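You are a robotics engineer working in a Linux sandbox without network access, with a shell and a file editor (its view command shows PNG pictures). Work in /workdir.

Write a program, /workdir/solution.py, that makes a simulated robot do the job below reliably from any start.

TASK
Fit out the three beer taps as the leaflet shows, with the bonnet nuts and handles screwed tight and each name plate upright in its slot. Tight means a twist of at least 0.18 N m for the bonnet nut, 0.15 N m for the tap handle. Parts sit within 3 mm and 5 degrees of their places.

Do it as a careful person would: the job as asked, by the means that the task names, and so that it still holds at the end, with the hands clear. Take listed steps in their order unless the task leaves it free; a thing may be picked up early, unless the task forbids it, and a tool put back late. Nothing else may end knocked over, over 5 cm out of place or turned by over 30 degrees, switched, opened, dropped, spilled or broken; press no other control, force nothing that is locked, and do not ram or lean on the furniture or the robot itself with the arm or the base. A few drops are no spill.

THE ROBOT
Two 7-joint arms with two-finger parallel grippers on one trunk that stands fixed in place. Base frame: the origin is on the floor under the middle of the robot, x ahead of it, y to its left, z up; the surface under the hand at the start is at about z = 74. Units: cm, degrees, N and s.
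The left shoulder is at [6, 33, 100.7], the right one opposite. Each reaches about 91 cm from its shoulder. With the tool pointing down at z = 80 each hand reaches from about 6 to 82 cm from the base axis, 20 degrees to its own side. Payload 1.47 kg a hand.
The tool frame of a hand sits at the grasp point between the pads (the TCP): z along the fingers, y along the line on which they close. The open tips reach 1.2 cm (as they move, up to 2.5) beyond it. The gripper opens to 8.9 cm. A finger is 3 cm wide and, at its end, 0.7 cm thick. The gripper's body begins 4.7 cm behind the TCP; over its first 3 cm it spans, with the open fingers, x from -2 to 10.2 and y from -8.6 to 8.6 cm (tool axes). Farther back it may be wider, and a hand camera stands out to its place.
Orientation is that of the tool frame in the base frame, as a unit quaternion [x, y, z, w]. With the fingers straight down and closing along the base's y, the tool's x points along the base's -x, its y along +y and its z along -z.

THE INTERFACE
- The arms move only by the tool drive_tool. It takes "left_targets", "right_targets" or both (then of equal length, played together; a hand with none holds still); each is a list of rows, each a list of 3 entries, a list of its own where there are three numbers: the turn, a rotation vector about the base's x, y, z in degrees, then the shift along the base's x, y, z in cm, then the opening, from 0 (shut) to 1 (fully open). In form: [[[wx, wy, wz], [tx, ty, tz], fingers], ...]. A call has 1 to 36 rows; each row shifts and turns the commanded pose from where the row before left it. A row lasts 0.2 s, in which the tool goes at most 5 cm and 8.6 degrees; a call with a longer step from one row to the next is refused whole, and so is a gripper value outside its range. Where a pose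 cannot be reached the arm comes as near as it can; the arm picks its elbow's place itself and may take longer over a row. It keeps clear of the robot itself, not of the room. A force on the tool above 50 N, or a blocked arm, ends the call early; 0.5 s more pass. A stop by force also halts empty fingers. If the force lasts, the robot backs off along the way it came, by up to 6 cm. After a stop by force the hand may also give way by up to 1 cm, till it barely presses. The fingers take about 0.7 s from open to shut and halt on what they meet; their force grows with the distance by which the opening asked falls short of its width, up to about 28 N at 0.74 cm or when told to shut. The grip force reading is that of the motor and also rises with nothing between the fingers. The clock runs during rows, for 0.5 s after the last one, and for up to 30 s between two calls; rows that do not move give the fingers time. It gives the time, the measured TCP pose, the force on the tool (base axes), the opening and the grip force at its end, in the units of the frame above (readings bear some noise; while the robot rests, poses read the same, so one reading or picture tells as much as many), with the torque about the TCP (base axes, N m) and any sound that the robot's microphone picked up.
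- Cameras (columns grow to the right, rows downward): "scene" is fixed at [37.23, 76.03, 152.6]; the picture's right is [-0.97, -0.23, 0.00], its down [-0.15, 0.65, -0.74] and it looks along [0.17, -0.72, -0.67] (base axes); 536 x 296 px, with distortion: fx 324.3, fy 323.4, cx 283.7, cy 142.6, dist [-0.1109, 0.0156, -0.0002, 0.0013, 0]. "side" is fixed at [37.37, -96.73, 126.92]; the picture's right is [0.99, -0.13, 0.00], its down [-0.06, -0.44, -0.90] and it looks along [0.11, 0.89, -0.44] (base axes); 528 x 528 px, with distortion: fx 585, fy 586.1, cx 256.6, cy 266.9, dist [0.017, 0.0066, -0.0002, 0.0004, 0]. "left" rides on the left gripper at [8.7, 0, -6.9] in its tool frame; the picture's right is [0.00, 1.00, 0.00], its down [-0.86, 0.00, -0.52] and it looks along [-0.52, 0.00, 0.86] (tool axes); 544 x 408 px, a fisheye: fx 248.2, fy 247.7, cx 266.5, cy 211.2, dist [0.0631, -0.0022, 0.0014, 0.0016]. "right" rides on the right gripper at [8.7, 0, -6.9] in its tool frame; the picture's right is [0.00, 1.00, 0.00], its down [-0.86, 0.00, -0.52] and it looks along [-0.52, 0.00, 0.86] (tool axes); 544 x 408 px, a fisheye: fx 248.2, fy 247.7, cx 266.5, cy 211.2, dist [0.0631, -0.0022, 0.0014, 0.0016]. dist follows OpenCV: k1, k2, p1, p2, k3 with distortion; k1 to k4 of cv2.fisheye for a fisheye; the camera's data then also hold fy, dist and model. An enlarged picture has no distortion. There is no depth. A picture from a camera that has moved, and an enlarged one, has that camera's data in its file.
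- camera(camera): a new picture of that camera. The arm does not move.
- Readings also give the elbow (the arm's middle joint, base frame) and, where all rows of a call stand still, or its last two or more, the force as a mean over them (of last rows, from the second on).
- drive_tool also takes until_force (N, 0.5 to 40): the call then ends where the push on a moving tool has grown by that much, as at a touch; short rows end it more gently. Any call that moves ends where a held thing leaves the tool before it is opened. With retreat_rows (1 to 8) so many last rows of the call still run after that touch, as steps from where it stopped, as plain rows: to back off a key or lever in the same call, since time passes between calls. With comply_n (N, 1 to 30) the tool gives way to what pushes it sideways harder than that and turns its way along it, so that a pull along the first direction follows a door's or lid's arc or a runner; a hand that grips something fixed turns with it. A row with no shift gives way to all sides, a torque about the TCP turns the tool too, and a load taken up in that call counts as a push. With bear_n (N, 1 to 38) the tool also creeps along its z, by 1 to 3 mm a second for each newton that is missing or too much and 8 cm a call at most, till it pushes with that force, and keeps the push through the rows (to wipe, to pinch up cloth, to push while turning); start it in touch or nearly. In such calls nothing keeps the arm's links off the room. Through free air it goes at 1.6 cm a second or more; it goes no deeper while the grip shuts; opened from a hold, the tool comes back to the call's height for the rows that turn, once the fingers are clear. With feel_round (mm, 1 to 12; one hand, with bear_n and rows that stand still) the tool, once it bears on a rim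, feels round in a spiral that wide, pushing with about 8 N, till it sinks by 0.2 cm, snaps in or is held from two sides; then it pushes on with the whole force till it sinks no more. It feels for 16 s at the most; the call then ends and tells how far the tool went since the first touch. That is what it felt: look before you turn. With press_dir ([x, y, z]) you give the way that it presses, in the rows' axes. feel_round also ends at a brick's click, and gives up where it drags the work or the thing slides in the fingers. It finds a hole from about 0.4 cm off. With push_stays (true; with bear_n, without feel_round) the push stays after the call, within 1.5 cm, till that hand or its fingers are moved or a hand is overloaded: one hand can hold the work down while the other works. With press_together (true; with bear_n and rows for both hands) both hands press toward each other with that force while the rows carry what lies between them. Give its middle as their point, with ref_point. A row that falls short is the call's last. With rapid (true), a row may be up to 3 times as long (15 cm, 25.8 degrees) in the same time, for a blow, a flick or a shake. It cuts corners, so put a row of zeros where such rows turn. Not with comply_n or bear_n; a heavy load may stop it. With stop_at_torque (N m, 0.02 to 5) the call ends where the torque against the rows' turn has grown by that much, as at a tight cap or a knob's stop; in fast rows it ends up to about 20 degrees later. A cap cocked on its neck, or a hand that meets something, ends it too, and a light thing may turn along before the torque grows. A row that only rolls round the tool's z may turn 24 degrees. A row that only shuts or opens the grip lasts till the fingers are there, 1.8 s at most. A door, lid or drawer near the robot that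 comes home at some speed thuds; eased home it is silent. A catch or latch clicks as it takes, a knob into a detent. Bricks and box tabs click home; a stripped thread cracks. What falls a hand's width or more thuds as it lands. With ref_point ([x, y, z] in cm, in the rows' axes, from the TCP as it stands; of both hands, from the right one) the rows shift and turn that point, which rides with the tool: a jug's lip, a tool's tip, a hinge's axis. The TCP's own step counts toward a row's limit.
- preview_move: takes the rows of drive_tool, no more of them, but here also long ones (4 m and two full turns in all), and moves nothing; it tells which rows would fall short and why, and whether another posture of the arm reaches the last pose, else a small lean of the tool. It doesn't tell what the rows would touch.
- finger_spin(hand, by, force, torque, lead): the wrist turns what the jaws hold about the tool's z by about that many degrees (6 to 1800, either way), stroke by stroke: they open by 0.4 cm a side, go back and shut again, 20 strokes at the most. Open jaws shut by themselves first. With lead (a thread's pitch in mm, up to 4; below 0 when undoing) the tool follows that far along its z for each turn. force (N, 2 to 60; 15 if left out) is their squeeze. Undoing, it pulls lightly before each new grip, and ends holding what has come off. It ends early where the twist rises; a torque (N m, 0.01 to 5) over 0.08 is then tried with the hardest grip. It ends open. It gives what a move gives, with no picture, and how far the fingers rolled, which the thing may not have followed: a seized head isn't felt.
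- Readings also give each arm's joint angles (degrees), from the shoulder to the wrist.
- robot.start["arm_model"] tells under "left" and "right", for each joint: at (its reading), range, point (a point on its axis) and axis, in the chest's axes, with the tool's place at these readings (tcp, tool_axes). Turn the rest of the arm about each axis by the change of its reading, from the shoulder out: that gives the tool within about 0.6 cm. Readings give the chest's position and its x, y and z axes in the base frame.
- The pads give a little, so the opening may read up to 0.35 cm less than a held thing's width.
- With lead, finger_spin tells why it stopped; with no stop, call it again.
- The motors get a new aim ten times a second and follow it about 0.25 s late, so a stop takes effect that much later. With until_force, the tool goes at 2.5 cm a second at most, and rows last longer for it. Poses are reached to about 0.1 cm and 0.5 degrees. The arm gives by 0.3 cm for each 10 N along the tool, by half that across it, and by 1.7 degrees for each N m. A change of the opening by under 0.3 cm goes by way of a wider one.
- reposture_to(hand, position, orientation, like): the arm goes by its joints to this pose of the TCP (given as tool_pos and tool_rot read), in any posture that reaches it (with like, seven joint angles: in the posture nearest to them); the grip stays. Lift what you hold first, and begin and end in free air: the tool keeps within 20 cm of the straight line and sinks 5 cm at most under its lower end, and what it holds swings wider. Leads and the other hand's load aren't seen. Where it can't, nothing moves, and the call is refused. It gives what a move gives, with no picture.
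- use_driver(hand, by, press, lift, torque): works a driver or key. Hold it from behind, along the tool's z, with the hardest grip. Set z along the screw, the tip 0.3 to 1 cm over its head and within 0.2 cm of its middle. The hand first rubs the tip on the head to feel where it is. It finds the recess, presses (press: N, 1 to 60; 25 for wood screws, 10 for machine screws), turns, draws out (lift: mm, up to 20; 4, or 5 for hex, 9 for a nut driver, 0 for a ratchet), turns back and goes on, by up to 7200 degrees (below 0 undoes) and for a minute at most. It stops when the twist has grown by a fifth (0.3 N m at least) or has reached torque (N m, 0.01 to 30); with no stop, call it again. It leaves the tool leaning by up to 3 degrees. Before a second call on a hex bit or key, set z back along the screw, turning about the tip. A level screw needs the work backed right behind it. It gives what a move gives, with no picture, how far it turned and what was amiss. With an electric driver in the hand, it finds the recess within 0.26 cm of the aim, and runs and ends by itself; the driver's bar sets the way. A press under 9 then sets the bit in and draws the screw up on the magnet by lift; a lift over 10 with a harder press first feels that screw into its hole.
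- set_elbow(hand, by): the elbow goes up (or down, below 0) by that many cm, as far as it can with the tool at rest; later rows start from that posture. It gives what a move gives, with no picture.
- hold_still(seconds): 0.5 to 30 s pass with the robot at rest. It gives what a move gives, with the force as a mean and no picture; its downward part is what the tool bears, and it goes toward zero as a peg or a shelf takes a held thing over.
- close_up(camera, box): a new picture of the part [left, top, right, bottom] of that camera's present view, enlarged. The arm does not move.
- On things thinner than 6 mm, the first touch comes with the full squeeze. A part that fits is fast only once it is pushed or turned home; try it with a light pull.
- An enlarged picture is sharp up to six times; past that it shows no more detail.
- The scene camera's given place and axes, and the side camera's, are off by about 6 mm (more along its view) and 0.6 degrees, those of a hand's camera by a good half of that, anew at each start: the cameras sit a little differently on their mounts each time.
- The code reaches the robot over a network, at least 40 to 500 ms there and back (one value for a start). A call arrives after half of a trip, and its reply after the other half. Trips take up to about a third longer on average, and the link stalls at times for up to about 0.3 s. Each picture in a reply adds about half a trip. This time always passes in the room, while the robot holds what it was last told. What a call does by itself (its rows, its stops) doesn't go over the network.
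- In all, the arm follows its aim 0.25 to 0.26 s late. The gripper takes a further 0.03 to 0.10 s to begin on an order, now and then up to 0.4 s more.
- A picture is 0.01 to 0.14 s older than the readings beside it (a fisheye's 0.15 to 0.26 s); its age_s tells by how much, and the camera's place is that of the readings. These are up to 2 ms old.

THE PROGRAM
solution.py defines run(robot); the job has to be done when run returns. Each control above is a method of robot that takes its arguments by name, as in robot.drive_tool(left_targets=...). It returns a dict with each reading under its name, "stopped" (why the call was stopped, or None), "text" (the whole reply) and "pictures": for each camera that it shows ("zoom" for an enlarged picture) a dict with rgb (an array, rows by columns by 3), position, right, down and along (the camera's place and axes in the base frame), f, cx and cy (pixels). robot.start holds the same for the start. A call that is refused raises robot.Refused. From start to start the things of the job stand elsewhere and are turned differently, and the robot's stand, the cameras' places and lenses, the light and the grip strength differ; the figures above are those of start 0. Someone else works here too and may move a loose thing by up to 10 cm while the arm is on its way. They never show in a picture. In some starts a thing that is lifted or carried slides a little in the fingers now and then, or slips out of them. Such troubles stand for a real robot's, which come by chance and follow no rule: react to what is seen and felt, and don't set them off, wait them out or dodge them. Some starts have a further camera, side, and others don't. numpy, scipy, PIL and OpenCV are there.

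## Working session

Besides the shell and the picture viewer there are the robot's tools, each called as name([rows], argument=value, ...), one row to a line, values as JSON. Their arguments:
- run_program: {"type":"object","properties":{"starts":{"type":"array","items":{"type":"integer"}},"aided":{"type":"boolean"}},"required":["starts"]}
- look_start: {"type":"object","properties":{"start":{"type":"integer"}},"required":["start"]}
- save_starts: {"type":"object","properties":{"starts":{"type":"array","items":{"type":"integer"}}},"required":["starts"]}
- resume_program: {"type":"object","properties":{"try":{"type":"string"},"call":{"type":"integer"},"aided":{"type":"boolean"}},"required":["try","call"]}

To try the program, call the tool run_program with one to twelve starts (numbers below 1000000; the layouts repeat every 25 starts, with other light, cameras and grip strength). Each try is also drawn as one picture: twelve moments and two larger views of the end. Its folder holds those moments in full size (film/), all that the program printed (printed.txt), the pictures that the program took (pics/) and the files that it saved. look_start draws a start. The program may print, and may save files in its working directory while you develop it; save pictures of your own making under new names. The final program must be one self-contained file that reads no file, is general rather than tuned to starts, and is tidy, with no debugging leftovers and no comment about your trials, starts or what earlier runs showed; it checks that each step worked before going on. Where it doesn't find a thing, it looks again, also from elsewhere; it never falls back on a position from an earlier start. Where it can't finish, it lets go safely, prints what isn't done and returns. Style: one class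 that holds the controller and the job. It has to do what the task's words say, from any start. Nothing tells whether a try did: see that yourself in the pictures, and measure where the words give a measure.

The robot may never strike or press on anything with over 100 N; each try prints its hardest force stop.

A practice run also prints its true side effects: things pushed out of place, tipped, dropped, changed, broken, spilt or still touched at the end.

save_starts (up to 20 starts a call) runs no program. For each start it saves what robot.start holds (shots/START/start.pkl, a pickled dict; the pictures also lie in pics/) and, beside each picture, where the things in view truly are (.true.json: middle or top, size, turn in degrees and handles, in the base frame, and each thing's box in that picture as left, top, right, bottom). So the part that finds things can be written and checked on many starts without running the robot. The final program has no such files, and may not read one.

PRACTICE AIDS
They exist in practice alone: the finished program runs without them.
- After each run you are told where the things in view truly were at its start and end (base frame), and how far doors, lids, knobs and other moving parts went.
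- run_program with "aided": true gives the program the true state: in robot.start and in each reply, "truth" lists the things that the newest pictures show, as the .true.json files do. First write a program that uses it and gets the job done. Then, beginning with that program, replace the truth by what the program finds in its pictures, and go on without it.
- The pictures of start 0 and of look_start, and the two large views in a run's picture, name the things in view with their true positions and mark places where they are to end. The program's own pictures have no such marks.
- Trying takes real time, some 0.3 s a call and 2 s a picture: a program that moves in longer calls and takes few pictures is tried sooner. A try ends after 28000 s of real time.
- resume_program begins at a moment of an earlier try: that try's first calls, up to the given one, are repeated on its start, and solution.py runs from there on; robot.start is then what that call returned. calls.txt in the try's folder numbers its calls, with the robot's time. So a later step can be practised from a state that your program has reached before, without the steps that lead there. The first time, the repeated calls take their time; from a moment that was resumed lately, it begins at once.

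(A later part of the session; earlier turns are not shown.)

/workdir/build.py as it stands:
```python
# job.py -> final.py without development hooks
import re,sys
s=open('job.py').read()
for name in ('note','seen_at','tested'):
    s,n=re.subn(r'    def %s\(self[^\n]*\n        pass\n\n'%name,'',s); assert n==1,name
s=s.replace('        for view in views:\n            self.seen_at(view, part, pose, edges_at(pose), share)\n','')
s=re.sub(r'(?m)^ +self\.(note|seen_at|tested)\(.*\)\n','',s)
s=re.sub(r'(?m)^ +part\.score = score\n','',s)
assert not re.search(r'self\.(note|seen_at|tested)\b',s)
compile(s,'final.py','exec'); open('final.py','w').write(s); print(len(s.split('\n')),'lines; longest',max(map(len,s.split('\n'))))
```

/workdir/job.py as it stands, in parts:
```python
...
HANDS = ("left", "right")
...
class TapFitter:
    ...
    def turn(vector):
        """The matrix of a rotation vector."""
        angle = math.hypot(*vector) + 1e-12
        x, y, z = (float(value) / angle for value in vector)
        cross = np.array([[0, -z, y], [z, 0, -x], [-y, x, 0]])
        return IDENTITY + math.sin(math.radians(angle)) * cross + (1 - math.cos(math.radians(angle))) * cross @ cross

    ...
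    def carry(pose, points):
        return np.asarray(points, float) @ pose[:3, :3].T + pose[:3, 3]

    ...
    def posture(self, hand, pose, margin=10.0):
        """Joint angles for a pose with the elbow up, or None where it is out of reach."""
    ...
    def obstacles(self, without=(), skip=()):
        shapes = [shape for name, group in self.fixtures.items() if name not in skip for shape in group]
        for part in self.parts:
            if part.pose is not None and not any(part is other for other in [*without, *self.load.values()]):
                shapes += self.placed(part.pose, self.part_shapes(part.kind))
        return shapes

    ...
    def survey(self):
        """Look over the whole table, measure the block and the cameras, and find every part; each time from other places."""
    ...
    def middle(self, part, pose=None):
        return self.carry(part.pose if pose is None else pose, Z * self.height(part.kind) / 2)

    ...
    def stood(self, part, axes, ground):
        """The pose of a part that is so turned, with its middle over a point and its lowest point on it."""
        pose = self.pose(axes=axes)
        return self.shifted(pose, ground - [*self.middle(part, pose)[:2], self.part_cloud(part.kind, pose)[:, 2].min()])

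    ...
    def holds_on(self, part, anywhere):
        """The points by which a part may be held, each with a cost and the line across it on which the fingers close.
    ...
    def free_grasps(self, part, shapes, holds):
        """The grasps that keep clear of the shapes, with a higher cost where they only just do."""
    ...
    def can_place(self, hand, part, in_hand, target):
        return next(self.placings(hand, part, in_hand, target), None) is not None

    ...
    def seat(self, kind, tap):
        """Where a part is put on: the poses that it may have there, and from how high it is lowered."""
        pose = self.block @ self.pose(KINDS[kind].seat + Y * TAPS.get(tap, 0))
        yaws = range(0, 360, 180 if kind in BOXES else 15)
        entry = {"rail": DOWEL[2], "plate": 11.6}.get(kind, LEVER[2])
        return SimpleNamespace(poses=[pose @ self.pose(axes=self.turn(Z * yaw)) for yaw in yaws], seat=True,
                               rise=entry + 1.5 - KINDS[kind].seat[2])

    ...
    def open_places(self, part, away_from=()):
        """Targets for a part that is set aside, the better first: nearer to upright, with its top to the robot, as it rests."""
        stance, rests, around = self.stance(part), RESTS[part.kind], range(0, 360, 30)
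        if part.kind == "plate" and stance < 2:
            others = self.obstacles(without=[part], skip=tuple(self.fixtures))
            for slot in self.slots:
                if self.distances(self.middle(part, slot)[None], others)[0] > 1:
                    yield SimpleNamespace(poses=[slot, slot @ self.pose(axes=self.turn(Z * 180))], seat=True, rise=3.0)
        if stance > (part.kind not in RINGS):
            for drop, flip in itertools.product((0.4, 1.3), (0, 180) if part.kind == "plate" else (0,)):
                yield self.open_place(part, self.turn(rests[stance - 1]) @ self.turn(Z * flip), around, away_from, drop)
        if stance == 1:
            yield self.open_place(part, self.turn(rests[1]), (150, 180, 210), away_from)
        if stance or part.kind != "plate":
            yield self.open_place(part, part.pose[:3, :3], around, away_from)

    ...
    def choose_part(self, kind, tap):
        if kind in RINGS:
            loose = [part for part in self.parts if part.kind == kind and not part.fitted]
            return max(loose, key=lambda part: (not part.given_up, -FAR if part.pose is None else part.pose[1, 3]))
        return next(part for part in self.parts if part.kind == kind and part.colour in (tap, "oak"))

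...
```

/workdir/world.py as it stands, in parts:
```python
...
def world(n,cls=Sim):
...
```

```bash
cd /workdir && cat > t45.py <<'E'
from t16 import *
j=world(14,S); j.survey()
for kind in ('washer','collar','nut'):
  p=j.choose_part(kind,'red')
  at=j.carry(j.block,[-23,-18,0]); p.pose=j.stood(p,j.turn(Z*180)@j.turn(Y*90),at)
  print(kind,j.middle(p))
  sh=j.obstacles(without=[p])
  g=j.free_grasps(p,sh,j.holds_on(p,True))
  T=list(j.open_places(p))[:2]+[j.seat(kind,'red')]
  for c,q in sorted(g,key=lambda x:x[0]):
    ih=np.linalg.inv(q)@p.pose
    if q[0,2]>.6 and abs(ih[1,2])<.5: print(round(c,1),'z',q[:3,2].round(2),'x',q[:3,0].round(1),j.middle(p,ih).round(2),[int(j.posture(h,q) is not None) for h in HANDS],[[int(j.can_place(h,p,ih,t)) for h in HANDS] for t in T])
  p.pose=None
E
python3 t45.py; sed -n '20,28p' job.py; sed -n '/def within_reach/,/def routes/p' job.py
```

```text
washer [46.65 -2.   74.8 ]
collar [46.65 -2.   74.93]
nut [46.65 -2.   75.31]
MOUNT = np.array([8.68, 0.0, -7.0])
LENS_AXES = np.array([[0.0, 1.0, 0.0], [-0.856, 0.0, -0.517], [-0.517, 0.0, 0.856]])
# The wrist lies behind the TCP and beside the tool's axis, needs so much room, and gets so far from the shoulder.
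WRIST_BACK, WRIST_ASIDE, WRIST_ROOM, REACH = 24.7, 7.6, 7.0, 64.2

TABLE = 74.0
WORKSPACE = ((20, -65), (95, 80))
FAR = 999.0

    def within_reach(self, hand, pose, spare=0.6):
        """The pose, drawn level toward the shoulder as far as the arm's length makes that needful."""
        along = pose[:3, 2]
        out = pose[:3, 3] - WRIST_BACK * along - self.arm[hand].points[1]
        out -= WRIST_ASIDE * self.unit(out - (out @ along) * along)
        excess = np.linalg.norm(out[:2]) - np.sqrt(max(0.0, (REACH - spare) ** 2 - out[2] ** 2))
        return self.shifted(pose, -max(0.0, excess) * self.unit(out * [1, 1, 0]))

    def routes(self, hand, start, goal):
```

```bash
cd /workdir && sed -i 's/\[-23,-18,0\]/[-30,-40,0]/' t45.py && python3 t45.py | cut -c1-130
```

```text
washer [ 39.65 -24.    74.8 ]
3.8 z [ 0.71  0.   -0.71] x [-0.7 -0.  -0.7] [ 0.99 -0.    2.13] [1, 0] [[0, 0], [0, 0], [0, 0]]
4.8 z [ 0.71 -0.   -0.71] x [ 0.7 -0.   0.7] [-0.99 -0.    2.13] [1, 0] [[0, 0], [0, 0], [0, 0]]
5.6 z [ 0.82 -0.   -0.57] x [ 0.6 -0.   0.8] [-1.07 -0.    2.02] [1, 0] [[0, 0], [0, 0], [0, 0]]
collar [ 39.65 -24.    74.93]
3.8 z [ 0.71  0.   -0.71] x [-0.7 -0.  -0.7] [ 0.9  -0.    2.03] [1, 0] [[0, 0], [0, 0], [1, 1]]
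4.8 z [ 0.71 -0.   -0.71] x [ 0.7 -0.   0.7] [-0.9  -0.    2.03] [1, 0] [[0, 0], [0, 0], [1, 1]]
5.0 z [ 0.71  0.   -0.71] x [-0.7 -0.  -0.7] [ 1.25 -0.    1.68] [1, 0] [[0, 0], [0, 0], [1, 1]]
5.6 z [ 0.82 -0.   -0.57] x [ 0.6 -0.   0.8] [-1.   -0.    1.89] [1, 0] [[0, 0], [0, 0], [1, 1]]
6.0 z [ 0.71 -0.   -0.71] x [ 0.7 -0.   0.7] [-1.25 -0.    1.68] [1, 0] [[0, 0], [0, 0], [1, 1]]
6.8 z [ 0.82 -0.   -0.57] x [ 0.6 -0.   0.8] [-0.71 -0.    2.3 ] [1, 0] [[0, 0], [1, 1], [1, 1]]
nut [ 39.65 -24.    75.31]
3.8 z [ 0.71  0.   -0.71] x [-0.7 -0.  -0.7] [ 0.74 -0.    1.63] [1, 0] [[0, 0], [1, 1], [1, 1]]
4.8 z [ 0.71 -0.   -0.71] x [ 0.7 -0.   0.7] [-0.74  0.    1.63] [1, 0] [[0, 0], [1, 1], [1, 1]]
5.0 z [ 0.71  0.   -0.71] x [-0.7 -0.  -0.7] [ 1.09 -0.    1.28] [1, 0] [[0, 0], [0, 0], [1, 1]]
5.0 z [ 0.71  0.   -0.71] x [-0.7 -0.  -0.7] [ 0.39 -0.    1.98] [1, 0] [[0, 0], [1, 1], [1, 1]]
5.6 z [ 0.82 -0.   -0.57] x [ 0.6 -0.   0.8] [-0.85  0.    1.41] [1, 0] [[0, 0], [0, 0], [1, 1]]
6.0 z [ 0.71 -0.   -0.71] x [ 0.7 -0.   0.7] [-0.39  0.    1.98] [1, 0] [[0, 0], [1, 1], [1, 1]]
6.0 z [ 0.71 -0.   -0.71] x [ 0.7 -0.   0.7] [-1.09  0.    1.28] [1, 0] [[0, 0], [0, 0], [1, 1]]
6.8 z [ 0.82 -0.   -0.57] x [ 0.6 -0.   0.8] [-0.56  0.    1.82] [1, 0] [[0, 0], [1, 1], [1, 1]]
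6.8 z [ 0.82 -0.   -0.57] x [ 0.6 -0.   0.8] [-1.14  0.    1.  ] [1, 0] [[0, 0], [0, 0], [1, 1]]
7.8 z [ 0.82 -0.   -0.57] x [ 0.6 -0.   0.8] [-0.33  0.    2.15] [1, 0] [[0, 0], [1, 1], [1, 1]]
```

```bash
cd /workdir && sed -i 's/itertools.product((0.4, 1.3), (0, 180) if part.kind == "plate" else (0,))/itertools.product((0.4, 1.3, 1.9), (0, 180) if part.kind == "plate" else (0,))/' job.py && (W=330 timeout 400 python3 t31.py washer 1 0 4) & (cd /workdir; sleep 1; W=330 timeout 400 python3 t31.py washer 1 6 9;  W=330 timeout 400 python3 t31.py nut 2 0 2); wait
```

```text
OK   19 washer 1 6 [-14. -15.   1.] [-0.7  0.7] 3s sim 85 free washer [-14.27 -14.7    0.8 ] | R | take l lean 45 | down l st 0 [-20. -12.] drop 1.9 | take l lean 0 | on lean 0
OK   0 washer 1 0 [-17. -33.   1.] [1.  0.1] 9s sim 121 free washer [-17.21 -32.75   0.8 ] | R | take r lean 0 | down r st 1 [-20.  -3.] drop 0.0 | free washer [-20.   -3.    0.8] | take l lean 45 | down l st 0 [-20.   3.] drop 1.9 | R | take r lean 0 | on lean 0
OK   13 washer 1 7 [8. 8. 1.] [0.2 1. ] 5s sim 124 free washer [7.89 7.66 0.8 ] | take l lean 15 | down l st 1 [-17.  -6.] drop 0.0 | free washer [-17.   -6.    0.8] | take r lean 45 | down r st 0 [-17. -15.] drop 1.9 | R | take r lean 0 | on lean 0
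OK   0 washer 1 8 [ 11. -17.   1.] [ 0.2 -1. ] 6s sim 118 free washer [ 11.49 -17.47   0.8 ] | take r lean 0 | down r st 1 [-20.  -3.] drop 0.0 | free washer [-20.   -3.    0.8] | take l lean 45 | down l st 0 [-23.   0.] drop 1.9 | R | take r lean 0 | on lean 0
OK   7 washer 1 1 [ 10. -27.   1.] [ 0.9 -0.3] 9s sim 140 free washer [ 10.02 -27.07   0.8 ] | take r lean 0 | down r st 1 [-20.  -6.] drop 0.0 | free washer [-20.   -6.    0.8] | R | take l lean 45 | down l st 0 [-23.  -3.] drop 1.9 | R | take r lean 0 | on lean 0
OK   0 nut 2 0 [-17. -33.   1.] [-0. -0.] 3s sim 82 free nut [-17.21 -32.75   1.  ] | R | take r lean 45 | down r st 1 [-23.  -3.] drop 0.4 | R | take r lean 45 | on lean 45
OK   7 nut 2 1 [ 10. -27.   1.] [-0.  0.] 4s sim 78 free nut [ 10.02 -27.07   1.  ] | take r lean 45 | down r st 1 [-20.  -6.] drop 0.4 | take r lean 45 | on lean 45
OK   10 washer 1 2 [-16.  10.   1.] [0.8 0.5] 9s sim 106 free washer [-16.06   9.78   0.8 ] | take l lean 0 | down l st 1 [-26.   6.] drop 0.0 | free washer [-26.    6.    0.8] | take r lean 45 | down r st 0 [-26.   0.] drop 1.9 | take r lean 0 | on lean 0
OK   14 washer 1 3 [-19.   9.   1.] [-0.9 -0.5] 5s sim 69 free washer [-18.53   9.07   0.8 ] | take l lean 45 | down l st 0 [-26. -15.] drop 1.9 | R | take l lean 0 | on lean 0
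```

```bash
cd /workdir && cp job.py job_v9.py && python3 build.py
```

```text
2069 lines; longest 146
```

run_program(starts=[150,151,152,153,154,158,159,160,161,162,163,165])

```text
start 150: the program ran to its end; ended at 1412 s after 580 calls; force stops 0; side effects: none; picture: runs/037_start150/film.png
truly, at the start (base frame, cm): slotted oak rail middle [43.5, 1.9, 74.8], turned -89.0 degrees; ball washer middle [53.8, -11.1, 74.4], turned -88.0 degrees; lever collar middle [52.8, 6.4, 74.5], turned -14.0 degrees; name plate middle [67.0, -36.0, 77.6], turned -90.0 degrees; ball washer middle [50.5, 1.0, 74.4], turned -127.0 degrees; lever collar middle [65.6, 23.2, 74.5], turned -19.0 degrees; name plate middle [57.0, -26.0, 77.6], turned -90.0 degrees; ball washer middle [55.6, 20.5, 74.4], turned 121.0 degrees; lever collar middle [35.4, 13.1, 74.5], turned -86.0 degrees; name plate middle [62.0, -31.0, 77.6], turned -90.0 degrees; bonnet nut middle [36.6, 3.0, 75.0], turned 18.0 degrees; tap handle middle [65.6, 37.0, 79.6], turned 131.0 degrees; bonnet nut middle [48.7, -20.5, 75.0], turned 22.0 degrees; tap handle middle [67.8, 31.1, 79.6], turned -98.0 degrees; bonnet nut middle [62.5, -48.8, 75.0], turned 9.0 degrees; tap handle middle [49.9, 29.8, 78.7], turned 33.0 degrees
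truly, at the end (base frame, cm): slotted oak rail middle [64.6, 1.1, 84.8], turned -90.0 degrees; ball washer middle [56.8, -9.0, 83.2], turned -86.0 degrees; lever collar middle [56.8, -8.9, 84.5], turned -16.0 degrees; name plate middle [64.6, 11.0, 87.0], turned 90.0 degrees; ball washer middle [56.8, 1.1, 83.2], turned -126.0 degrees; lever collar middle [56.8, 11.0, 84.5], turned -18.0 degrees; name plate middle [64.7, 1.0, 87.0], turned -90.0 degrees; ball washer middle [56.9, 11.0, 83.2], turned 123.0 degrees; lever collar middle [56.8, 1.1, 84.5], turned -84.0 degrees; name plate middle [64.5, -8.9, 87.0], turned -90.0 degrees; bonnet nut middle [56.8, 11.0, 83.0], turned -5.0 degrees; tap handle middle [56.8, 11.0, 89.8], turned 114.0 degrees; bonnet nut middle [56.8, 1.0, 83.0], turned -5.0 degrees; tap handle middle [56.8, 1.0, 89.8], turned -118.0 degrees; bonnet nut middle [56.8, -9.0, 83.0], turned -12.0 degrees; tap handle middle [56.8, -9.0, 89.8], turned 59.0 degrees

start 151: the program ran to its end; ended at 1528 s after 628 calls; force stops 0; side effects: none; picture: runs/037_start151/film.png
truly, at the start (base frame, cm): slotted oak rail middle [39.8, -22.3, 74.8], turned -98.0 degrees; ball washer middle [42.7, 1.6, 74.4], turned -61.0 degrees; lever collar middle [38.6, 7.4, 74.5], turned 121.0 degrees; name plate middle [67.0, -51.0, 77.6], turned -90.0 degrees; ball washer middle [50.9, -16.1, 74.4], turned 178.0 degrees; lever collar middle [43.3, 24.2, 74.5], turned -64.0 degrees; name plate middle [57.0, -41.0, 77.6], turned -90.0 degrees; ball washer middle [51.8, -4.3, 74.4], turned 39.0 degrees; lever collar middle [47.5, 14.5, 74.5], turned 105.0 degrees; name plate middle [62.0, -46.0, 77.6], turned -90.0 degrees;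 bonnet nut middle [49.6, -51.8, 75.0], turned 57.0 degrees; tap handle middle [48.3, 20.1, 78.7], turned -180.0 degrees; bonnet nut middle [42.7, -55.8, 75.0], turned -6.0 degrees; tap handle middle [38.0, 13.8, 78.7], turned -30.0 degrees; bonnet nut middle [62.7, -62.2, 75.0], turned 159.0 degrees; tap handle middle [68.8, 7.5, 75.3], turned 139.0 degrees
truly, at the end (base frame, cm): slotted oak rail middle [64.8, -13.9, 84.8], turned -90.0 degrees; ball washer middle [56.9, -4.0, 83.2], turned -65.0 degrees; lever collar middle [56.8, -24.1, 84.5], turned 120.0 degrees; name plate middle [64.8, -3.9, 87.0], turned -90.0 degrees; ball washer middle [56.8, -23.9, 83.2], turned -166.0 degrees; lever collar middle [56.8, -4.1, 84.5], turned -65.0 degrees; name plate middle [64.7, -13.9, 87.0], turned -90.0 degrees; ball washer middle [56.8, -13.9, 83.2], turned 38.0 degrees; lever collar middle [56.8, -14.1, 84.5], turned 105.0 degrees; name plate middle [64.8, -23.9, 87.0], turned -90.0 degrees; bonnet nut middle [56.8, -4.0, 83.0], turned 33.0 degrees; tap handle middle [56.8, -4.0, 89.8], turned 164.0 degrees; bonnet nut middle [56.8, -14.0, 83.0], turned -22.0 degrees; tap handle middle [56.8, -14.0, 89.8], turned -47.0 degrees; bonnet nut middle [56.8, -24.0, 83.0], turned -128.0 degrees; tap handle middle [56.8, -24.0, 89.8], turned -28.0 degrees

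start 152: the program ran to its end; ended at 1292 s after 508 calls; force stops 0; side effects: none; picture: runs/037_start152/film.png
truly, at the start (base frame, cm): slotted oak rail middle [38.1, 12.7, 74.8], turned -86.0 degrees; ball washer middle [53.5, 16.7, 74.4], turned -32.0 degrees; lever collar middle [45.6, 23.8, 74.5], turned 59.0 degrees; name plate middle [62.0, -26.0, 77.6], turned -90.0 degrees; ball washer middle [45.9, 45.6, 74.4], turned 69.0 degrees; lever collar middle [31.4, 9.1, 74.5], turned -89.0 degrees; name plate middle [52.0, -16.0, 77.6], turned -90.0 degrees; ball washer middle [49.5, 33.9, 74.4], turned -179.0 degrees; lever collar middle [59.6, 53.2, 74.5], turned -30.0 degrees; name plate middle [57.0, -21.0, 77.6], turned -90.0 degrees; bonnet nut middle [61.8, -37.4, 75.0], turned -154.0 degrees; tap handle middle [41.4, 36.4, 78.7], turned -78.0 degrees; bonnet nut middle [40.9, -20.9, 75.0], turned -94.0 degrees; tap handle middle [43.5, 50.5, 78.7], turned -1.0 degrees; bonnet nut middle [77.3, -14.5, 75.0], turned 175.0 degrees; tap handle middle [30.6, 35.6, 78.7], turned -108.0 degrees
truly, at the end (base frame, cm): slotted oak rail middle [59.6, 11.1, 84.8], turned -90.0 degrees; ball washer middle [51.9, 1.0, 83.2], turned -36.0 degrees; lever collar middle [51.8, 11.1, 84.5], turned 62.0 degrees; name plate middle [59.6, 21.0, 87.0], turned -90.0 degrees; ball washer middle [51.9, 21.1, 83.2], turned 65.0 degrees; lever collar middle [51.8, 1.0, 84.5], turned -94.0 degrees; name plate middle [59.7, 11.0, 87.0], turned -90.0 degrees; ball washer middle [51.8, 11.0, 83.2], turned -180.0 degrees; lever collar middle [51.8, 21.1, 84.5], turned -23.0 degrees; name plate middle [59.7, 1.0, 87.0], turned 90.0 degrees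; bonnet nut middle [51.8, 1.0, 83.0], turned 178.0 degrees; tap handle middle [51.8, 21.0, 89.8], turned -98.0 degrees; bonnet nut middle [51.8, 11.0, 83.0], turned -98.0 degrees; tap handle middle [51.8, 11.0, 89.8], turned -17.0 degrees; bonnet nut middle [51.8, 21.0, 83.0], turned 134.0 degrees; tap handle middle [51.8, 1.0, 89.8], turned -124.0 degrees

start 153: the program ran to its end; ended at 1257 s after 556 calls; force stops 0; side effects: none; picture: runs/037_start153/film.png
truly, at the start (base frame, cm): slotted oak rail middle [44.7, 2.6, 74.8], turned 85.0 degrees; ball washer middle [35.6, 18.0, 74.4], turned -17.0 degrees; name plate middle [67.0, -31.0, 77.6], turned -90.0 degrees; ball washer middle [55.1, 36.5, 74.4], turned -61.0 degrees; lever collar middle [52.1, -0.3, 74.5], turned 110.0 degrees; name plate middle [57.0, -21.0, 77.6], turned -90.0 degrees; ball washer middle [45.2, 41.0, 74.4], turned 89.0 degrees; lever collar middle [52.3, 19.1, 74.5], turned 180.0 degrees; name plate middle [62.0, -26.0, 77.6], turned -90.0 degrees; bonnet nut middle [49.0, -18.4, 75.0], turned 41.0 degrees; tap handle middle [48.0, 25.7, 78.7], turned -3.0 degrees; bonnet nut middle [57.9, -36.4, 75.0], turned -33.0 degrees; tap handle middle [41.6, 29.6, 78.7], turned 64.0 degrees; bonnet nut middle [36.4, -9.7, 75.0], turned -34.0 degrees; tap handle middle [47.9, 34.5, 78.7], turned -164.0 degrees
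truly, at the end (base frame, cm): slotted oak rail middle [64.7, 6.1, 84.8], turned 90.0 degrees; ball washer middle [56.9, 6.0, 83.2], turned -18.0 degrees; lever collar middle [56.9, 6.0, 84.5], turned 174.0 degrees; name plate middle [64.8, 16.1, 87.0], turned -90.0 degrees; ball washer middle [56.9, -4.0, 83.2], turned -62.0 degrees; lever collar middle [56.8, -3.9, 84.5], turned 108.0 degrees; name plate middle [64.7, 6.1, 87.0], turned -90.0 degrees; ball washer middle [56.8, 16.1, 83.2], turned 105.0 degrees; lever collar middle [56.7, 16.0, 84.5], turned 179.0 degrees; name plate middle [64.8, -4.0, 87.0], turned -90.0 degrees; bonnet nut middle [56.8, 6.0, 83.0], turned 21.0 degrees; tap handle middle [56.8, 16.0, 89.8], turned -24.0 degrees; bonnet nut middle [56.8, -4.0, 83.0], turned -58.0 degrees; tap handle middle [56.8, 6.0, 89.8], turned 47.0 degrees; bonnet nut middle [56.8, 16.0, 83.0], turned -59.0 degrees; tap handle middle [56.8, -4.0, 89.8], turned -180.0 degrees

start 154: the program ran to its end; ended at 1101 s after 503 calls; force stops 0; side effects: none; picture: runs/037_start154/film.png
truly, at the start (base frame, cm): slotted oak rail middle [47.0, 4.8, 74.8], turned -87.0 degrees; ball washer middle [46.4, 30.1, 74.4], turned -121.0 degrees; lever collar middle [38.6, -13.6, 74.5], turned 90.0 degrees; name plate middle [67.0, -36.0, 77.6], turned -90.0 degrees; ball washer middle [45.8, 33.9, 74.4], turned 93.0 degrees; lever collar middle [46.1, 43.6, 74.5], turned 170.0 degrees; name plate middle [57.0, -26.0, 77.6], turned -90.0 degrees; ball washer middle [59.1, 17.6, 74.4], turned 134.0 degrees; lever collar middle [35.6, 17.2, 74.5], turned 81.0 degrees; name plate middle [62.0, -31.0, 77.6], turned -90.0 degrees; bonnet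 nut middle [50.5, -40.4, 75.0], turned -161.0 degrees; tap handle middle [67.4, 46.0, 78.7], turned 85.0 degrees; bonnet nut middle [78.1, -1.2, 75.0], turned 10.0 degrees; tap handle middle [50.9, 36.9, 78.7], turned 51.0 degrees; bonnet nut middle [51.3, -20.0, 75.0], turned -173.0 degrees; tap handle middle [56.2, 30.6, 79.6], turned -142.0 degrees
truly, at the end (base frame, cm): slotted oak rail middle [64.7, 1.1, 84.8], turned -90.0 degrees; ball washer middle [56.9, 1.0, 83.2], turned -122.0 degrees; lever collar middle [56.8, -8.9, 84.5], turned 90.0 degrees; name plate middle [64.6, 11.1, 87.0], turned 89.0 degrees; ball washer middle [56.9, 11.1, 83.2], turned 94.0 degrees; lever collar middle [56.7, 11.0, 84.5], turned 168.0 degrees; name plate middle [64.7, 1.0, 87.0], turned -90.0 degrees; ball washer middle [56.8, -8.9, 83.2], turned 119.0 degrees; lever collar middle [56.8, 0.9, 84.5], turned 81.0 degrees; name plate middle [64.7, -9.0, 87.0], turned -90.0 degrees; bonnet nut middle [56.8, -9.0, 83.0], turned 173.0 degrees; tap handle middle [56.8, 11.0, 89.8], turned 63.0 degrees; bonnet nut middle [56.8, 11.0, 83.0], turned -12.0 degrees; tap handle middle [56.8, 1.0, 89.8], turned 30.0 degrees; bonnet nut middle [56.8, 1.0, 83.0], turned 165.0 degrees; tap handle middle [56.8, -9.0, 89.8], turned -160.0 degrees

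start 158: the program ran to its end; ended at 1071 s after 507 calls; force stops 0; side effects: none; picture: runs/037_start158/film.png
truly, at the start (base frame, cm): slotted oak rail middle [39.3, 9.7, 74.8], turned -96.0 degrees; ball washer middle [39.7, 44.9, 74.4], turned 147.0 degrees; lever collar middle [30.4, 5.3, 74.5], turned 140.0 degrees; name plate middle [62.0, -26.0, 77.6], turned -90.0 degrees; ball washer middle [28.9, 16.2, 74.4], turned 104.0 degrees; lever collar middle [47.4, 24.4, 74.5], turned 127.0 degrees; name plate middle [52.0, -16.0, 77.6], turned -90.0 degrees; ball washer middle [46.5, 28.6, 74.4], turned 127.0 degrees; lever collar middle [38.9, 32.7, 74.5], turned -91.0 degrees; name plate middle [57.0, -21.0, 77.6], turned -90.0 degrees; bonnet nut middle [55.6, -34.8, 75.0], turned 96.0 degrees; tap handle middle [55.1, 43.9, 79.6], turned 168.0 degrees; bonnet nut middle [45.9, -19.4, 75.0], turned -70.0 degrees; tap handle middle [31.1, 21.7, 78.7], turned 99.0 degrees; bonnet nut middle [81.5, -8.2, 75.0], turned -111.0 degrees; tap handle middle [47.2, 16.8, 78.7], turned -71.0 degrees
truly, at the end (base frame, cm): slotted oak rail middle [59.7, 11.0, 84.8], turned -90.0 degrees; ball washer middle [51.8, 21.1, 83.2], turned 146.0 degrees; lever collar middle [51.8, 1.0, 84.5], turned 140.0 degrees; name plate middle [59.7, 21.0, 87.0], turned -90.0 degrees; ball washer middle [51.8, 1.1, 83.2], turned 104.0 degrees; lever collar middle [51.8, 11.1, 84.5], turned 127.0 degrees; name plate middle [59.8, 10.9, 87.0], turned -90.0 degrees; ball washer middle [51.7, 11.0, 83.2], turned 127.0 degrees; lever collar middle [51.8, 21.1, 84.5], turned -91.0 degrees; name plate middle [59.7, 1.0, 87.0], turned -90.0 degrees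; bonnet nut middle [51.8, 1.0, 83.0], turned 71.0 degrees; tap handle middle [51.8, 21.0, 89.8], turned 147.0 degrees; bonnet nut middle [51.8, 11.0, 83.0], turned -93.0 degrees; tap handle middle [51.8, 11.0, 89.8], turned 82.0 degrees; bonnet nut middle [51.8, 21.0, 83.0], turned -131.0 degrees; tap handle middle [51.8, 1.0, 89.8], turned -88.0 degrees

start 159: the program ran to its end; ended at 1914 s after 899 calls; force stops 0; side effects: tap plate1 on the floor; picture: runs/037_start159/film.png
truly, at the start (base frame, cm): slotted oak rail middle [34.5, 4.6, 74.8], turned 78.0 degrees; ball washer middle [29.9, 25.1, 74.4], turned -173.0 degrees; lever collar middle [48.3, 12.6, 74.5], turned 159.0 degrees; name plate middle [57.0, -31.0, 77.6], turned -90.0 degrees; ball washer middle [44.9, 34.6, 74.4], turned -124.0 degrees; lever collar middle [39.8, 41.3, 74.5], turned 136.0 degrees; name plate middle [47.0, -21.0, 77.6], turned -90.0 degrees; ball washer middle [36.2, 35.9, 74.4], turned 51.0 degrees; lever collar middle [24.3, 14.7, 74.5], turned -98.0 degrees; name plate middle [52.0, -26.0, 77.6], turned -90.0 degrees; bonnet nut middle [46.2, -11.3, 75.0], turned -102.0 degrees; tap handle middle [47.4, 24.2, 78.7], turned 41.0 degrees; bonnet nut middle [71.4, -7.9, 75.0], turned 89.0 degrees; tap handle middle [49.2, 2.7, 78.7], turned 151.0 degrees; bonnet nut middle [29.5, -17.1, 75.0], turned -172.0 degrees; tap handle middle [29.8, 36.1, 78.7], turned -157.0 degrees
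truly, at the end (base frame, cm): slotted oak rail middle [54.8, 6.0, 84.8], turned 90.0 degrees; ball washer middle [46.8, -4.0, 83.2], turned -173.0 degrees; lever collar middle [46.8, -3.9, 84.5], turned 158.0 degrees; name plate middle [54.8, 16.0, 87.0], turned -90.0 degrees; ball washer middle [46.8, 6.0, 83.2], turned -124.0 degrees; lever collar middle [46.8, 16.0, 84.5], turned 136.0 degrees; name plate middle [50.3, -68.1, 0.3], turned -87.0 degrees; ball washer middle [46.8, 16.1, 83.2], turned 35.0 degrees; lever collar middle [46.7, 6.0, 84.5], turned -101.0 degrees; name plate middle [54.8, -4.0, 87.0], turned -90.0 degrees; bonnet nut middle [46.8, 6.0, 83.0], turned -125.0 degrees; tap handle middle [46.8, 16.0, 89.8], turned 21.0 degrees; tap handle middle [46.8, 6.0, 89.8], turned 135.0 degrees; bonnet nut middle [46.8, -4.0, 83.0], turned 161.0 degrees; tap handle middle [46.8, -4.0, 89.8], turned -173.0 degrees; leaflet middle [70.2, 39.0, 87.3], turned -84.0 degrees
Not done: the plate of the green tap (a plate is not to be found).

start 160: the program ran to its end; ended at 1713 s after 756 calls; force stops 0; side effects: none; picture: runs/037_start160/film.png
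truly, at the start (base frame, cm): slotted oak rail middle [68.0, 1.9, 74.8], turned 89.0 degrees; ball washer middle [61.6, -4.0, 74.4], turned -26.0 degrees; lever collar middle [45.5, 24.2, 74.5], turned 31.0 degrees; name plate middle [77.0, -41.0, 77.6], turned -90.0 degrees; ball washer middle [56.5, 18.2, 74.4], turned 132.0 degrees; lever collar middle [55.3, 12.0, 74.5], turned -13.0 degrees; name plate middle [67.0, -31.0, 77.6], turned -90.0 degrees; ball washer middle [62.6, 23.5, 74.4], turned -153.0 degrees; lever collar middle [73.8, 47.4, 74.5], turned -127.0 degrees; name plate middle [72.0, -36.0, 77.6], turned -90.0 degrees; bonnet nut middle [57.2, -5.9, 75.0], turned -6.0 degrees; tap handle middle [67.9, 25.8, 76.1], turned 52.0 degrees; bonnet nut middle [53.6, -38.1, 75.0], turned 9.0 degrees; tap handle middle [77.4, 14.7, 78.7], turned -161.0 degrees; bonnet nut middle [64.0, -24.6, 75.0], turned 64.0 degrees; tap handle middle [79.4, 45.5, 75.2], turned 73.0 degrees
truly, at the end (base frame, cm): slotted oak rail middle [74.7, -3.9, 84.8], turned 90.0 degrees; ball washer middle [66.9, -4.0, 83.2], turned -26.0 degrees; lever collar middle [66.8, -3.9, 84.5], turned 31.0 degrees; name plate middle [74.6, 6.1, 87.0], turned -90.0 degrees; ball washer middle [66.9, -14.0, 83.2], turned 106.0 degrees; lever collar middle [66.8, -13.9, 84.5], turned -17.0 degrees; name plate middle [74.7, -4.0, 87.0], turned 90.0 degrees; ball washer middle [66.7, 6.1, 83.2], turned -152.0 degrees; lever collar middle [66.7, 6.1, 84.5], turned -125.0 degrees; name plate middle [74.6, -13.9, 87.0], turned -90.0 degrees; bonnet nut middle [66.8, -4.0, 83.0], turned -12.0 degrees; tap handle middle [66.8, 6.0, 89.8], turned -73.0 degrees; bonnet nut middle [66.8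, -14.0, 83.0], turned 12.0 degrees; tap handle middle [66.8, -4.0, 89.8], turned -179.0 degrees; bonnet nut middle [66.8, 6.0, 83.0], turned 56.0 degrees; tap handle middle [66.8, -14.0, 89.8], turned 12.0 degrees

start 161: the program ran to its end; ended at 1587 s after 620 calls; force stops 0; side effects: none; picture: runs/037_start161/film.png
truly, at the start (base frame, cm): slotted oak rail middle [46.0, -10.2, 74.8], turned -88.0 degrees; ball washer middle [53.6, 36.6, 74.4], turned 146.0 degrees; lever collar middle [41.0, 36.7, 74.5], turned -135.0 degrees; name plate middle [67.0, -36.0, 77.6], turned -90.0 degrees; ball washer middle [54.2, 52.2, 74.4], turned 146.0 degrees; lever collar middle [39.5, 8.7, 74.5], turned -3.0 degrees; name plate middle [57.0, -26.0, 77.6], turned -90.0 degrees; ball washer middle [65.0, 48.5, 74.4], turned 178.0 degrees; lever collar middle [53.1, 21.6, 74.5], turned -75.0 degrees; name plate middle [62.0, -31.0, 77.6], turned -90.0 degrees; bonnet nut middle [38.4, -14.8, 75.0], turned 163.0 degrees; tap handle middle [54.4, 5.0, 78.7], turned 134.0 degrees; bonnet nut middle [43.1, -40.9, 75.0], turned -80.0 degrees; tap handle middle [37.3, 25.3, 78.7], turned 74.0 degrees; bonnet nut middle [58.3, -18.3, 75.0], turned 174.0 degrees; tap handle middle [40.3, 32.0, 78.7], turned 7.0 degrees
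truly, at the end (base frame, cm): slotted oak rail middle [64.6, 1.1, 84.8], turned -90.0 degrees; ball washer middle [56.7, -9.0, 83.2], turned 145.0 degrees; lever collar middle [56.9, 11.1, 84.5], turned -140.0 degrees; name plate middle [64.7, 11.1, 87.0], turned 90.0 degrees; ball washer middle [56.8, 11.1, 83.2], turned 146.0 degrees; lever collar middle [56.9, -9.0, 84.5], turned -4.0 degrees; name plate middle [64.7, 1.1, 87.0], turned -90.0 degrees; ball washer middle [56.8, 1.0, 83.2], turned 178.0 degrees; lever collar middle [56.9, 1.0, 84.5], turned -73.0 degrees; name plate middle [64.7, -9.0, 87.0], turned -90.0 degrees; bonnet nut middle [56.8, 11.0, 83.0], turned 138.0 degrees; tap handle middle [56.8, 11.0, 89.8], turned 117.0 degrees; bonnet nut middle [56.8, -9.0, 83.0], turned -101.0 degrees; tap handle middle [56.8, 1.0, 89.8], turned 57.0 degrees; bonnet nut middle [56.8, 1.0, 83.0], turned 161.0 degrees; tap handle middle [56.8, -9.0, 89.8], turned -9.0 degrees

start 162: the program ran to its end; ended at 1309 s after 532 calls; force stops 0; side effects: none; picture: runs/037_start162/film.png
truly, at the start (base frame, cm): slotted oak rail middle [41.5, 10.9, 74.8], turned -124.0 degrees; ball washer middle [43.4, 29.5, 74.4], turned 14.0 degrees; lever collar middle [47.5, 55.0, 74.5], turned 95.0 degrees; name plate middle [62.0, -31.0, 77.6], turned -90.0 degrees; ball washer middle [33.8, 37.7, 74.4], turned -60.0 degrees; lever collar middle [40.0, 45.2, 74.5], turned 30.0 degrees; name plate middle [52.0, -21.0, 77.6], turned -90.0 degrees; ball washer middle [49.0, 36.3, 74.4], turned -2.0 degrees; lever collar middle [52.7, 50.4, 74.5], turned -119.0 degrees; name plate middle [57.0, -26.0, 77.6], turned -90.0 degrees; bonnet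 nut middle [73.3, -8.5, 75.0], turned 114.0 degrees; tap handle middle [42.5, 36.6, 78.7], turned -63.0 degrees; bonnet nut middle [41.3, -12.9, 75.0], turned -31.0 degrees; tap handle middle [61.1, 30.4, 79.6], turned 105.0 degrees; bonnet nut middle [72.0, -19.8, 75.0], turned -125.0 degrees; tap handle middle [54.6, 35.8, 79.6], turned -142.0 degrees
truly, at the end (base frame, cm): slotted oak rail middle [59.6, 6.1, 84.8], turned -90.0 degrees; ball washer middle [51.8, -4.0, 83.2], turned 46.0 degrees; lever collar middle [51.7, 16.0, 84.5], turned 79.0 degrees; name plate middle [59.6, 16.1, 87.0], turned 90.0 degrees; ball washer middle [51.9, 16.0, 83.2], turned -59.0 degrees; lever collar middle [51.8, -4.0, 84.5], turned 31.0 degrees; name plate middle [59.7, 6.0, 87.0], turned -90.0 degrees; ball washer middle [51.9, 6.0, 83.2], turned 10.0 degrees; lever collar middle [51.8, 6.1, 84.5], turned -134.0 degrees; name plate middle [59.6, -4.0, 87.0], turned -90.0 degrees; bonnet nut middle [51.8, 16.0, 83.0], turned 76.0 degrees; tap handle middle [51.8, 16.0, 89.8], turned -79.0 degrees; bonnet nut middle [51.8, 6.0, 83.0], turned -56.0 degrees; tap handle middle [51.8, 6.0, 89.8], turned 89.0 degrees; bonnet nut middle [51.8, -4.0, 83.0], turned -145.0 degrees; tap handle middle [51.8, -4.0, 89.8], turned -157.0 degrees

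start 163: the program ran to its end; ended at 1110 s after 525 calls; force stops 0; side effects: none; picture: runs/037_start163/film.png
truly, at the start (base frame, cm): slotted oak rail middle [33.9, 15.8, 74.8], turned -87.0 degrees; ball washer middle [25.9, 44.5, 74.4], turned 110.0 degrees; lever collar middle [28.0, 55.0, 74.5], turned -69.0 degrees; name plate middle [57.0, -26.0, 77.6], turned -90.0 degrees; ball washer middle [59.5, 50.4, 74.4], turned 17.0 degrees; lever collar middle [41.0, 24.3, 74.5], turned -180.0 degrees; name plate middle [47.0, -16.0, 77.6], turned -90.0 degrees; ball washer middle [45.5, 25.6, 74.4], turned 141.0 degrees; lever collar middle [41.0, 46.0, 74.5], turned -33.0 degrees; name plate middle [52.0, -21.0, 77.6], turned -90.0 degrees; bonnet nut middle [64.4, -29.1, 75.0], turned -126.0 degrees; tap handle middle [38.1, 36.8, 78.7], turned -35.0 degrees; bonnet nut middle [64.4, 13.2, 75.0], turned 48.0 degrees; tap handle middle [34.2, 47.5, 78.7], turned 113.0 degrees; bonnet nut middle [42.9, -24.9, 75.0], turned -10.0 degrees; tap handle middle [55.0, 55.2, 78.7], turned 56.0 degrees
truly, at the end (base frame, cm): slotted oak rail middle [54.7, 11.0, 84.8], turned -90.0 degrees; ball washer middle [46.8, 20.9, 83.2], turned 111.0 degrees; lever collar middle [46.8, 21.0, 84.5], turned -69.0 degrees; name plate middle [54.6, 21.0, 87.0], turned 90.0 degrees; ball washer middle [46.7, 0.9, 83.2], turned 17.0 degrees; lever collar middle [46.8, 1.0, 84.5], turned 165.0 degrees; name plate middle [54.7, 11.0, 87.0], turned 90.0 degrees; ball washer middle [46.7, 11.0, 83.2], turned 140.0 degrees; lever collar middle [46.7, 11.0, 84.5], turned -33.0 degrees; name plate middle [54.8, 0.9, 87.0], turned -90.0 degrees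; bonnet nut middle [46.8, 1.0, 83.0], turned -149.0 degrees; tap handle middle [46.8, 21.0, 89.8], turned -54.0 degrees; bonnet nut middle [46.8, 21.0, 83.0], turned 25.0 degrees; tap handle middle [46.8, 11.0, 89.8], turned 93.0 degrees; bonnet nut middle [46.8, 11.0, 83.0], turned -34.0 degrees; tap handle middle [46.8, 1.0, 89.8], turned 40.0 degrees

start 165: the program ran to its end; ended at 1197 s after 520 calls; force stops 0; side effects: none; picture: runs/037_start165/film.png
truly, at the start (base frame, cm): slotted oak rail middle [39.6, 13.7, 74.8], turned -93.0 degrees; ball washer middle [68.1, 52.9, 74.4], turned -146.0 degrees; lever collar middle [45.4, 44.5, 74.5], turned -63.0 degrees; name plate middle [67.0, -31.0, 77.6], turned -90.0 degrees; ball washer middle [37.2, 41.9, 74.4], turned -20.0 degrees; lever collar middle [54.3, 24.5, 74.5], turned -43.0 degrees; name plate middle [57.0, -21.0, 77.6], turned -90.0 degrees; ball washer middle [51.6, 50.3, 74.4], turned 37.0 degrees; lever collar middle [48.4, 14.2, 74.5], turned -64.0 degrees; name plate middle [62.0, -26.0, 77.6], turned -90.0 degrees; bonnet nut middle [49.5, -6.9, 75.0], turned 112.0 degrees; tap handle middle [47.1, 37.4, 78.7], turned 113.0 degrees; bonnet nut middle [83.7, -3.5, 75.0], turned 175.0 degrees; tap handle middle [75.3, -1.5, 78.7], turned -83.0 degrees; bonnet nut middle [80.8, -13.1, 75.0], turned 141.0 degrees; tap handle middle [72.9, 29.9, 75.2], turned 79.0 degrees
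truly, at the end (base frame, cm): slotted oak rail middle [64.8, 6.1, 84.8], turned -90.0 degrees; ball washer middle [56.9, 16.0, 83.2], turned -125.0 degrees; lever collar middle [56.8, 16.1, 84.5], turned -64.0 degrees; name plate middle [64.8, 16.1, 87.0], turned -90.0 degrees; ball washer middle [56.7, -4.0, 83.2], turned -5.0 degrees; lever collar middle [56.7, 6.0, 84.5], turned -44.0 degrees; name plate middle [64.7, 6.0, 87.0], turned 90.0 degrees; ball washer middle [56.8, 6.1, 83.2], turned 51.0 degrees; lever collar middle [56.8, -3.9, 84.5], turned -63.0 degrees; name plate middle [64.8, -3.9, 87.0], turned -90.0 degrees; bonnet nut middle [56.8, 6.0, 83.0], turned 86.0 degrees; tap handle middle [56.8, 16.0, 89.8], turned 92.0 degrees; bonnet nut middle [56.8, 16.0, 83.0], turned 163.0 degrees; tap handle middle [56.8, 6.0, 89.8], turned -90.0 degrees; bonnet nut middle [56.8, -4.0, 83.0], turned 130.0 degrees; tap handle middle [47.6, -15.0, 75.2], turned -63.0 degrees
Not done: the handle of the blue tap (the left arm did not arrive).
```

```bash
cd /workdir; for s in 150 151 152 153 154 158 159 160 161 162 163 165; do echo "== $s: $(grep -E '^#' runs/037_start$s/log.txt | grep -E 'SETBACK' | sed -E 's/^#([0-9]+) t[0-9.]+ SETBACK/\1/; s/  +/ /g' | cut -c1-60 | tr '\n' '|')"; done; grep -n "fit_part plate green\|fit_part handle blue" runs/037_start159/log.txt runs/037_start165/log.txt | cut -c1-90
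```

```text
== 150: 47 the rail slipped out|362 the collar is not seen in the fingers|512 the handle slipped out|
== 151: 50 the handle did not come up|76 the handle is not seen in the fingers|278 the nut slipped out|354 the nut slipped out|566 the handle did not come up|
== 152: 
== 153: 181 the washer was not between the fingers|
== 154: 
== 158: 
== 159: 87 the handle did not come up|146 the plate slipped out|201 a plate is not to be found|257 a plate is not to be found|313 a plate is not to be found|369 a plate is not to be found|425 a plate is not to be found|481 a plate is not to be found|
== 160: 106 the nut slipped out|188 the collar was not between the fingers|469 the nut slipped out|
== 161: 46 the fingers met something beside the rail|212 the nut slipped out|449 the handle slipped out|
== 162: 
== 163: 147 no free way for the left arm|
== 165: 165 the washer was not between the fingers|513 the left arm did not arrive|514 the left arm did not arrive|515 the left arm did not arrive|516 the left arm did not arrive|517 the left arm did not arrive|518 the left arm did not arrive|519 the left arm did not arrive|520 the left arm did not arrive|
runs/037_start159/log.txt:112:#137 t329.6 ===== fit_part plate green
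runs/037_start159/log.txt:756:#854 t1805.6 ===== fit_part handle blue
runs/037_start165/log.txt:59:#77 t175.2 ===== fit_part plate green
runs/037_start165/log.txt:547:#508 t1171.6 ===== fit_part handle blue
```

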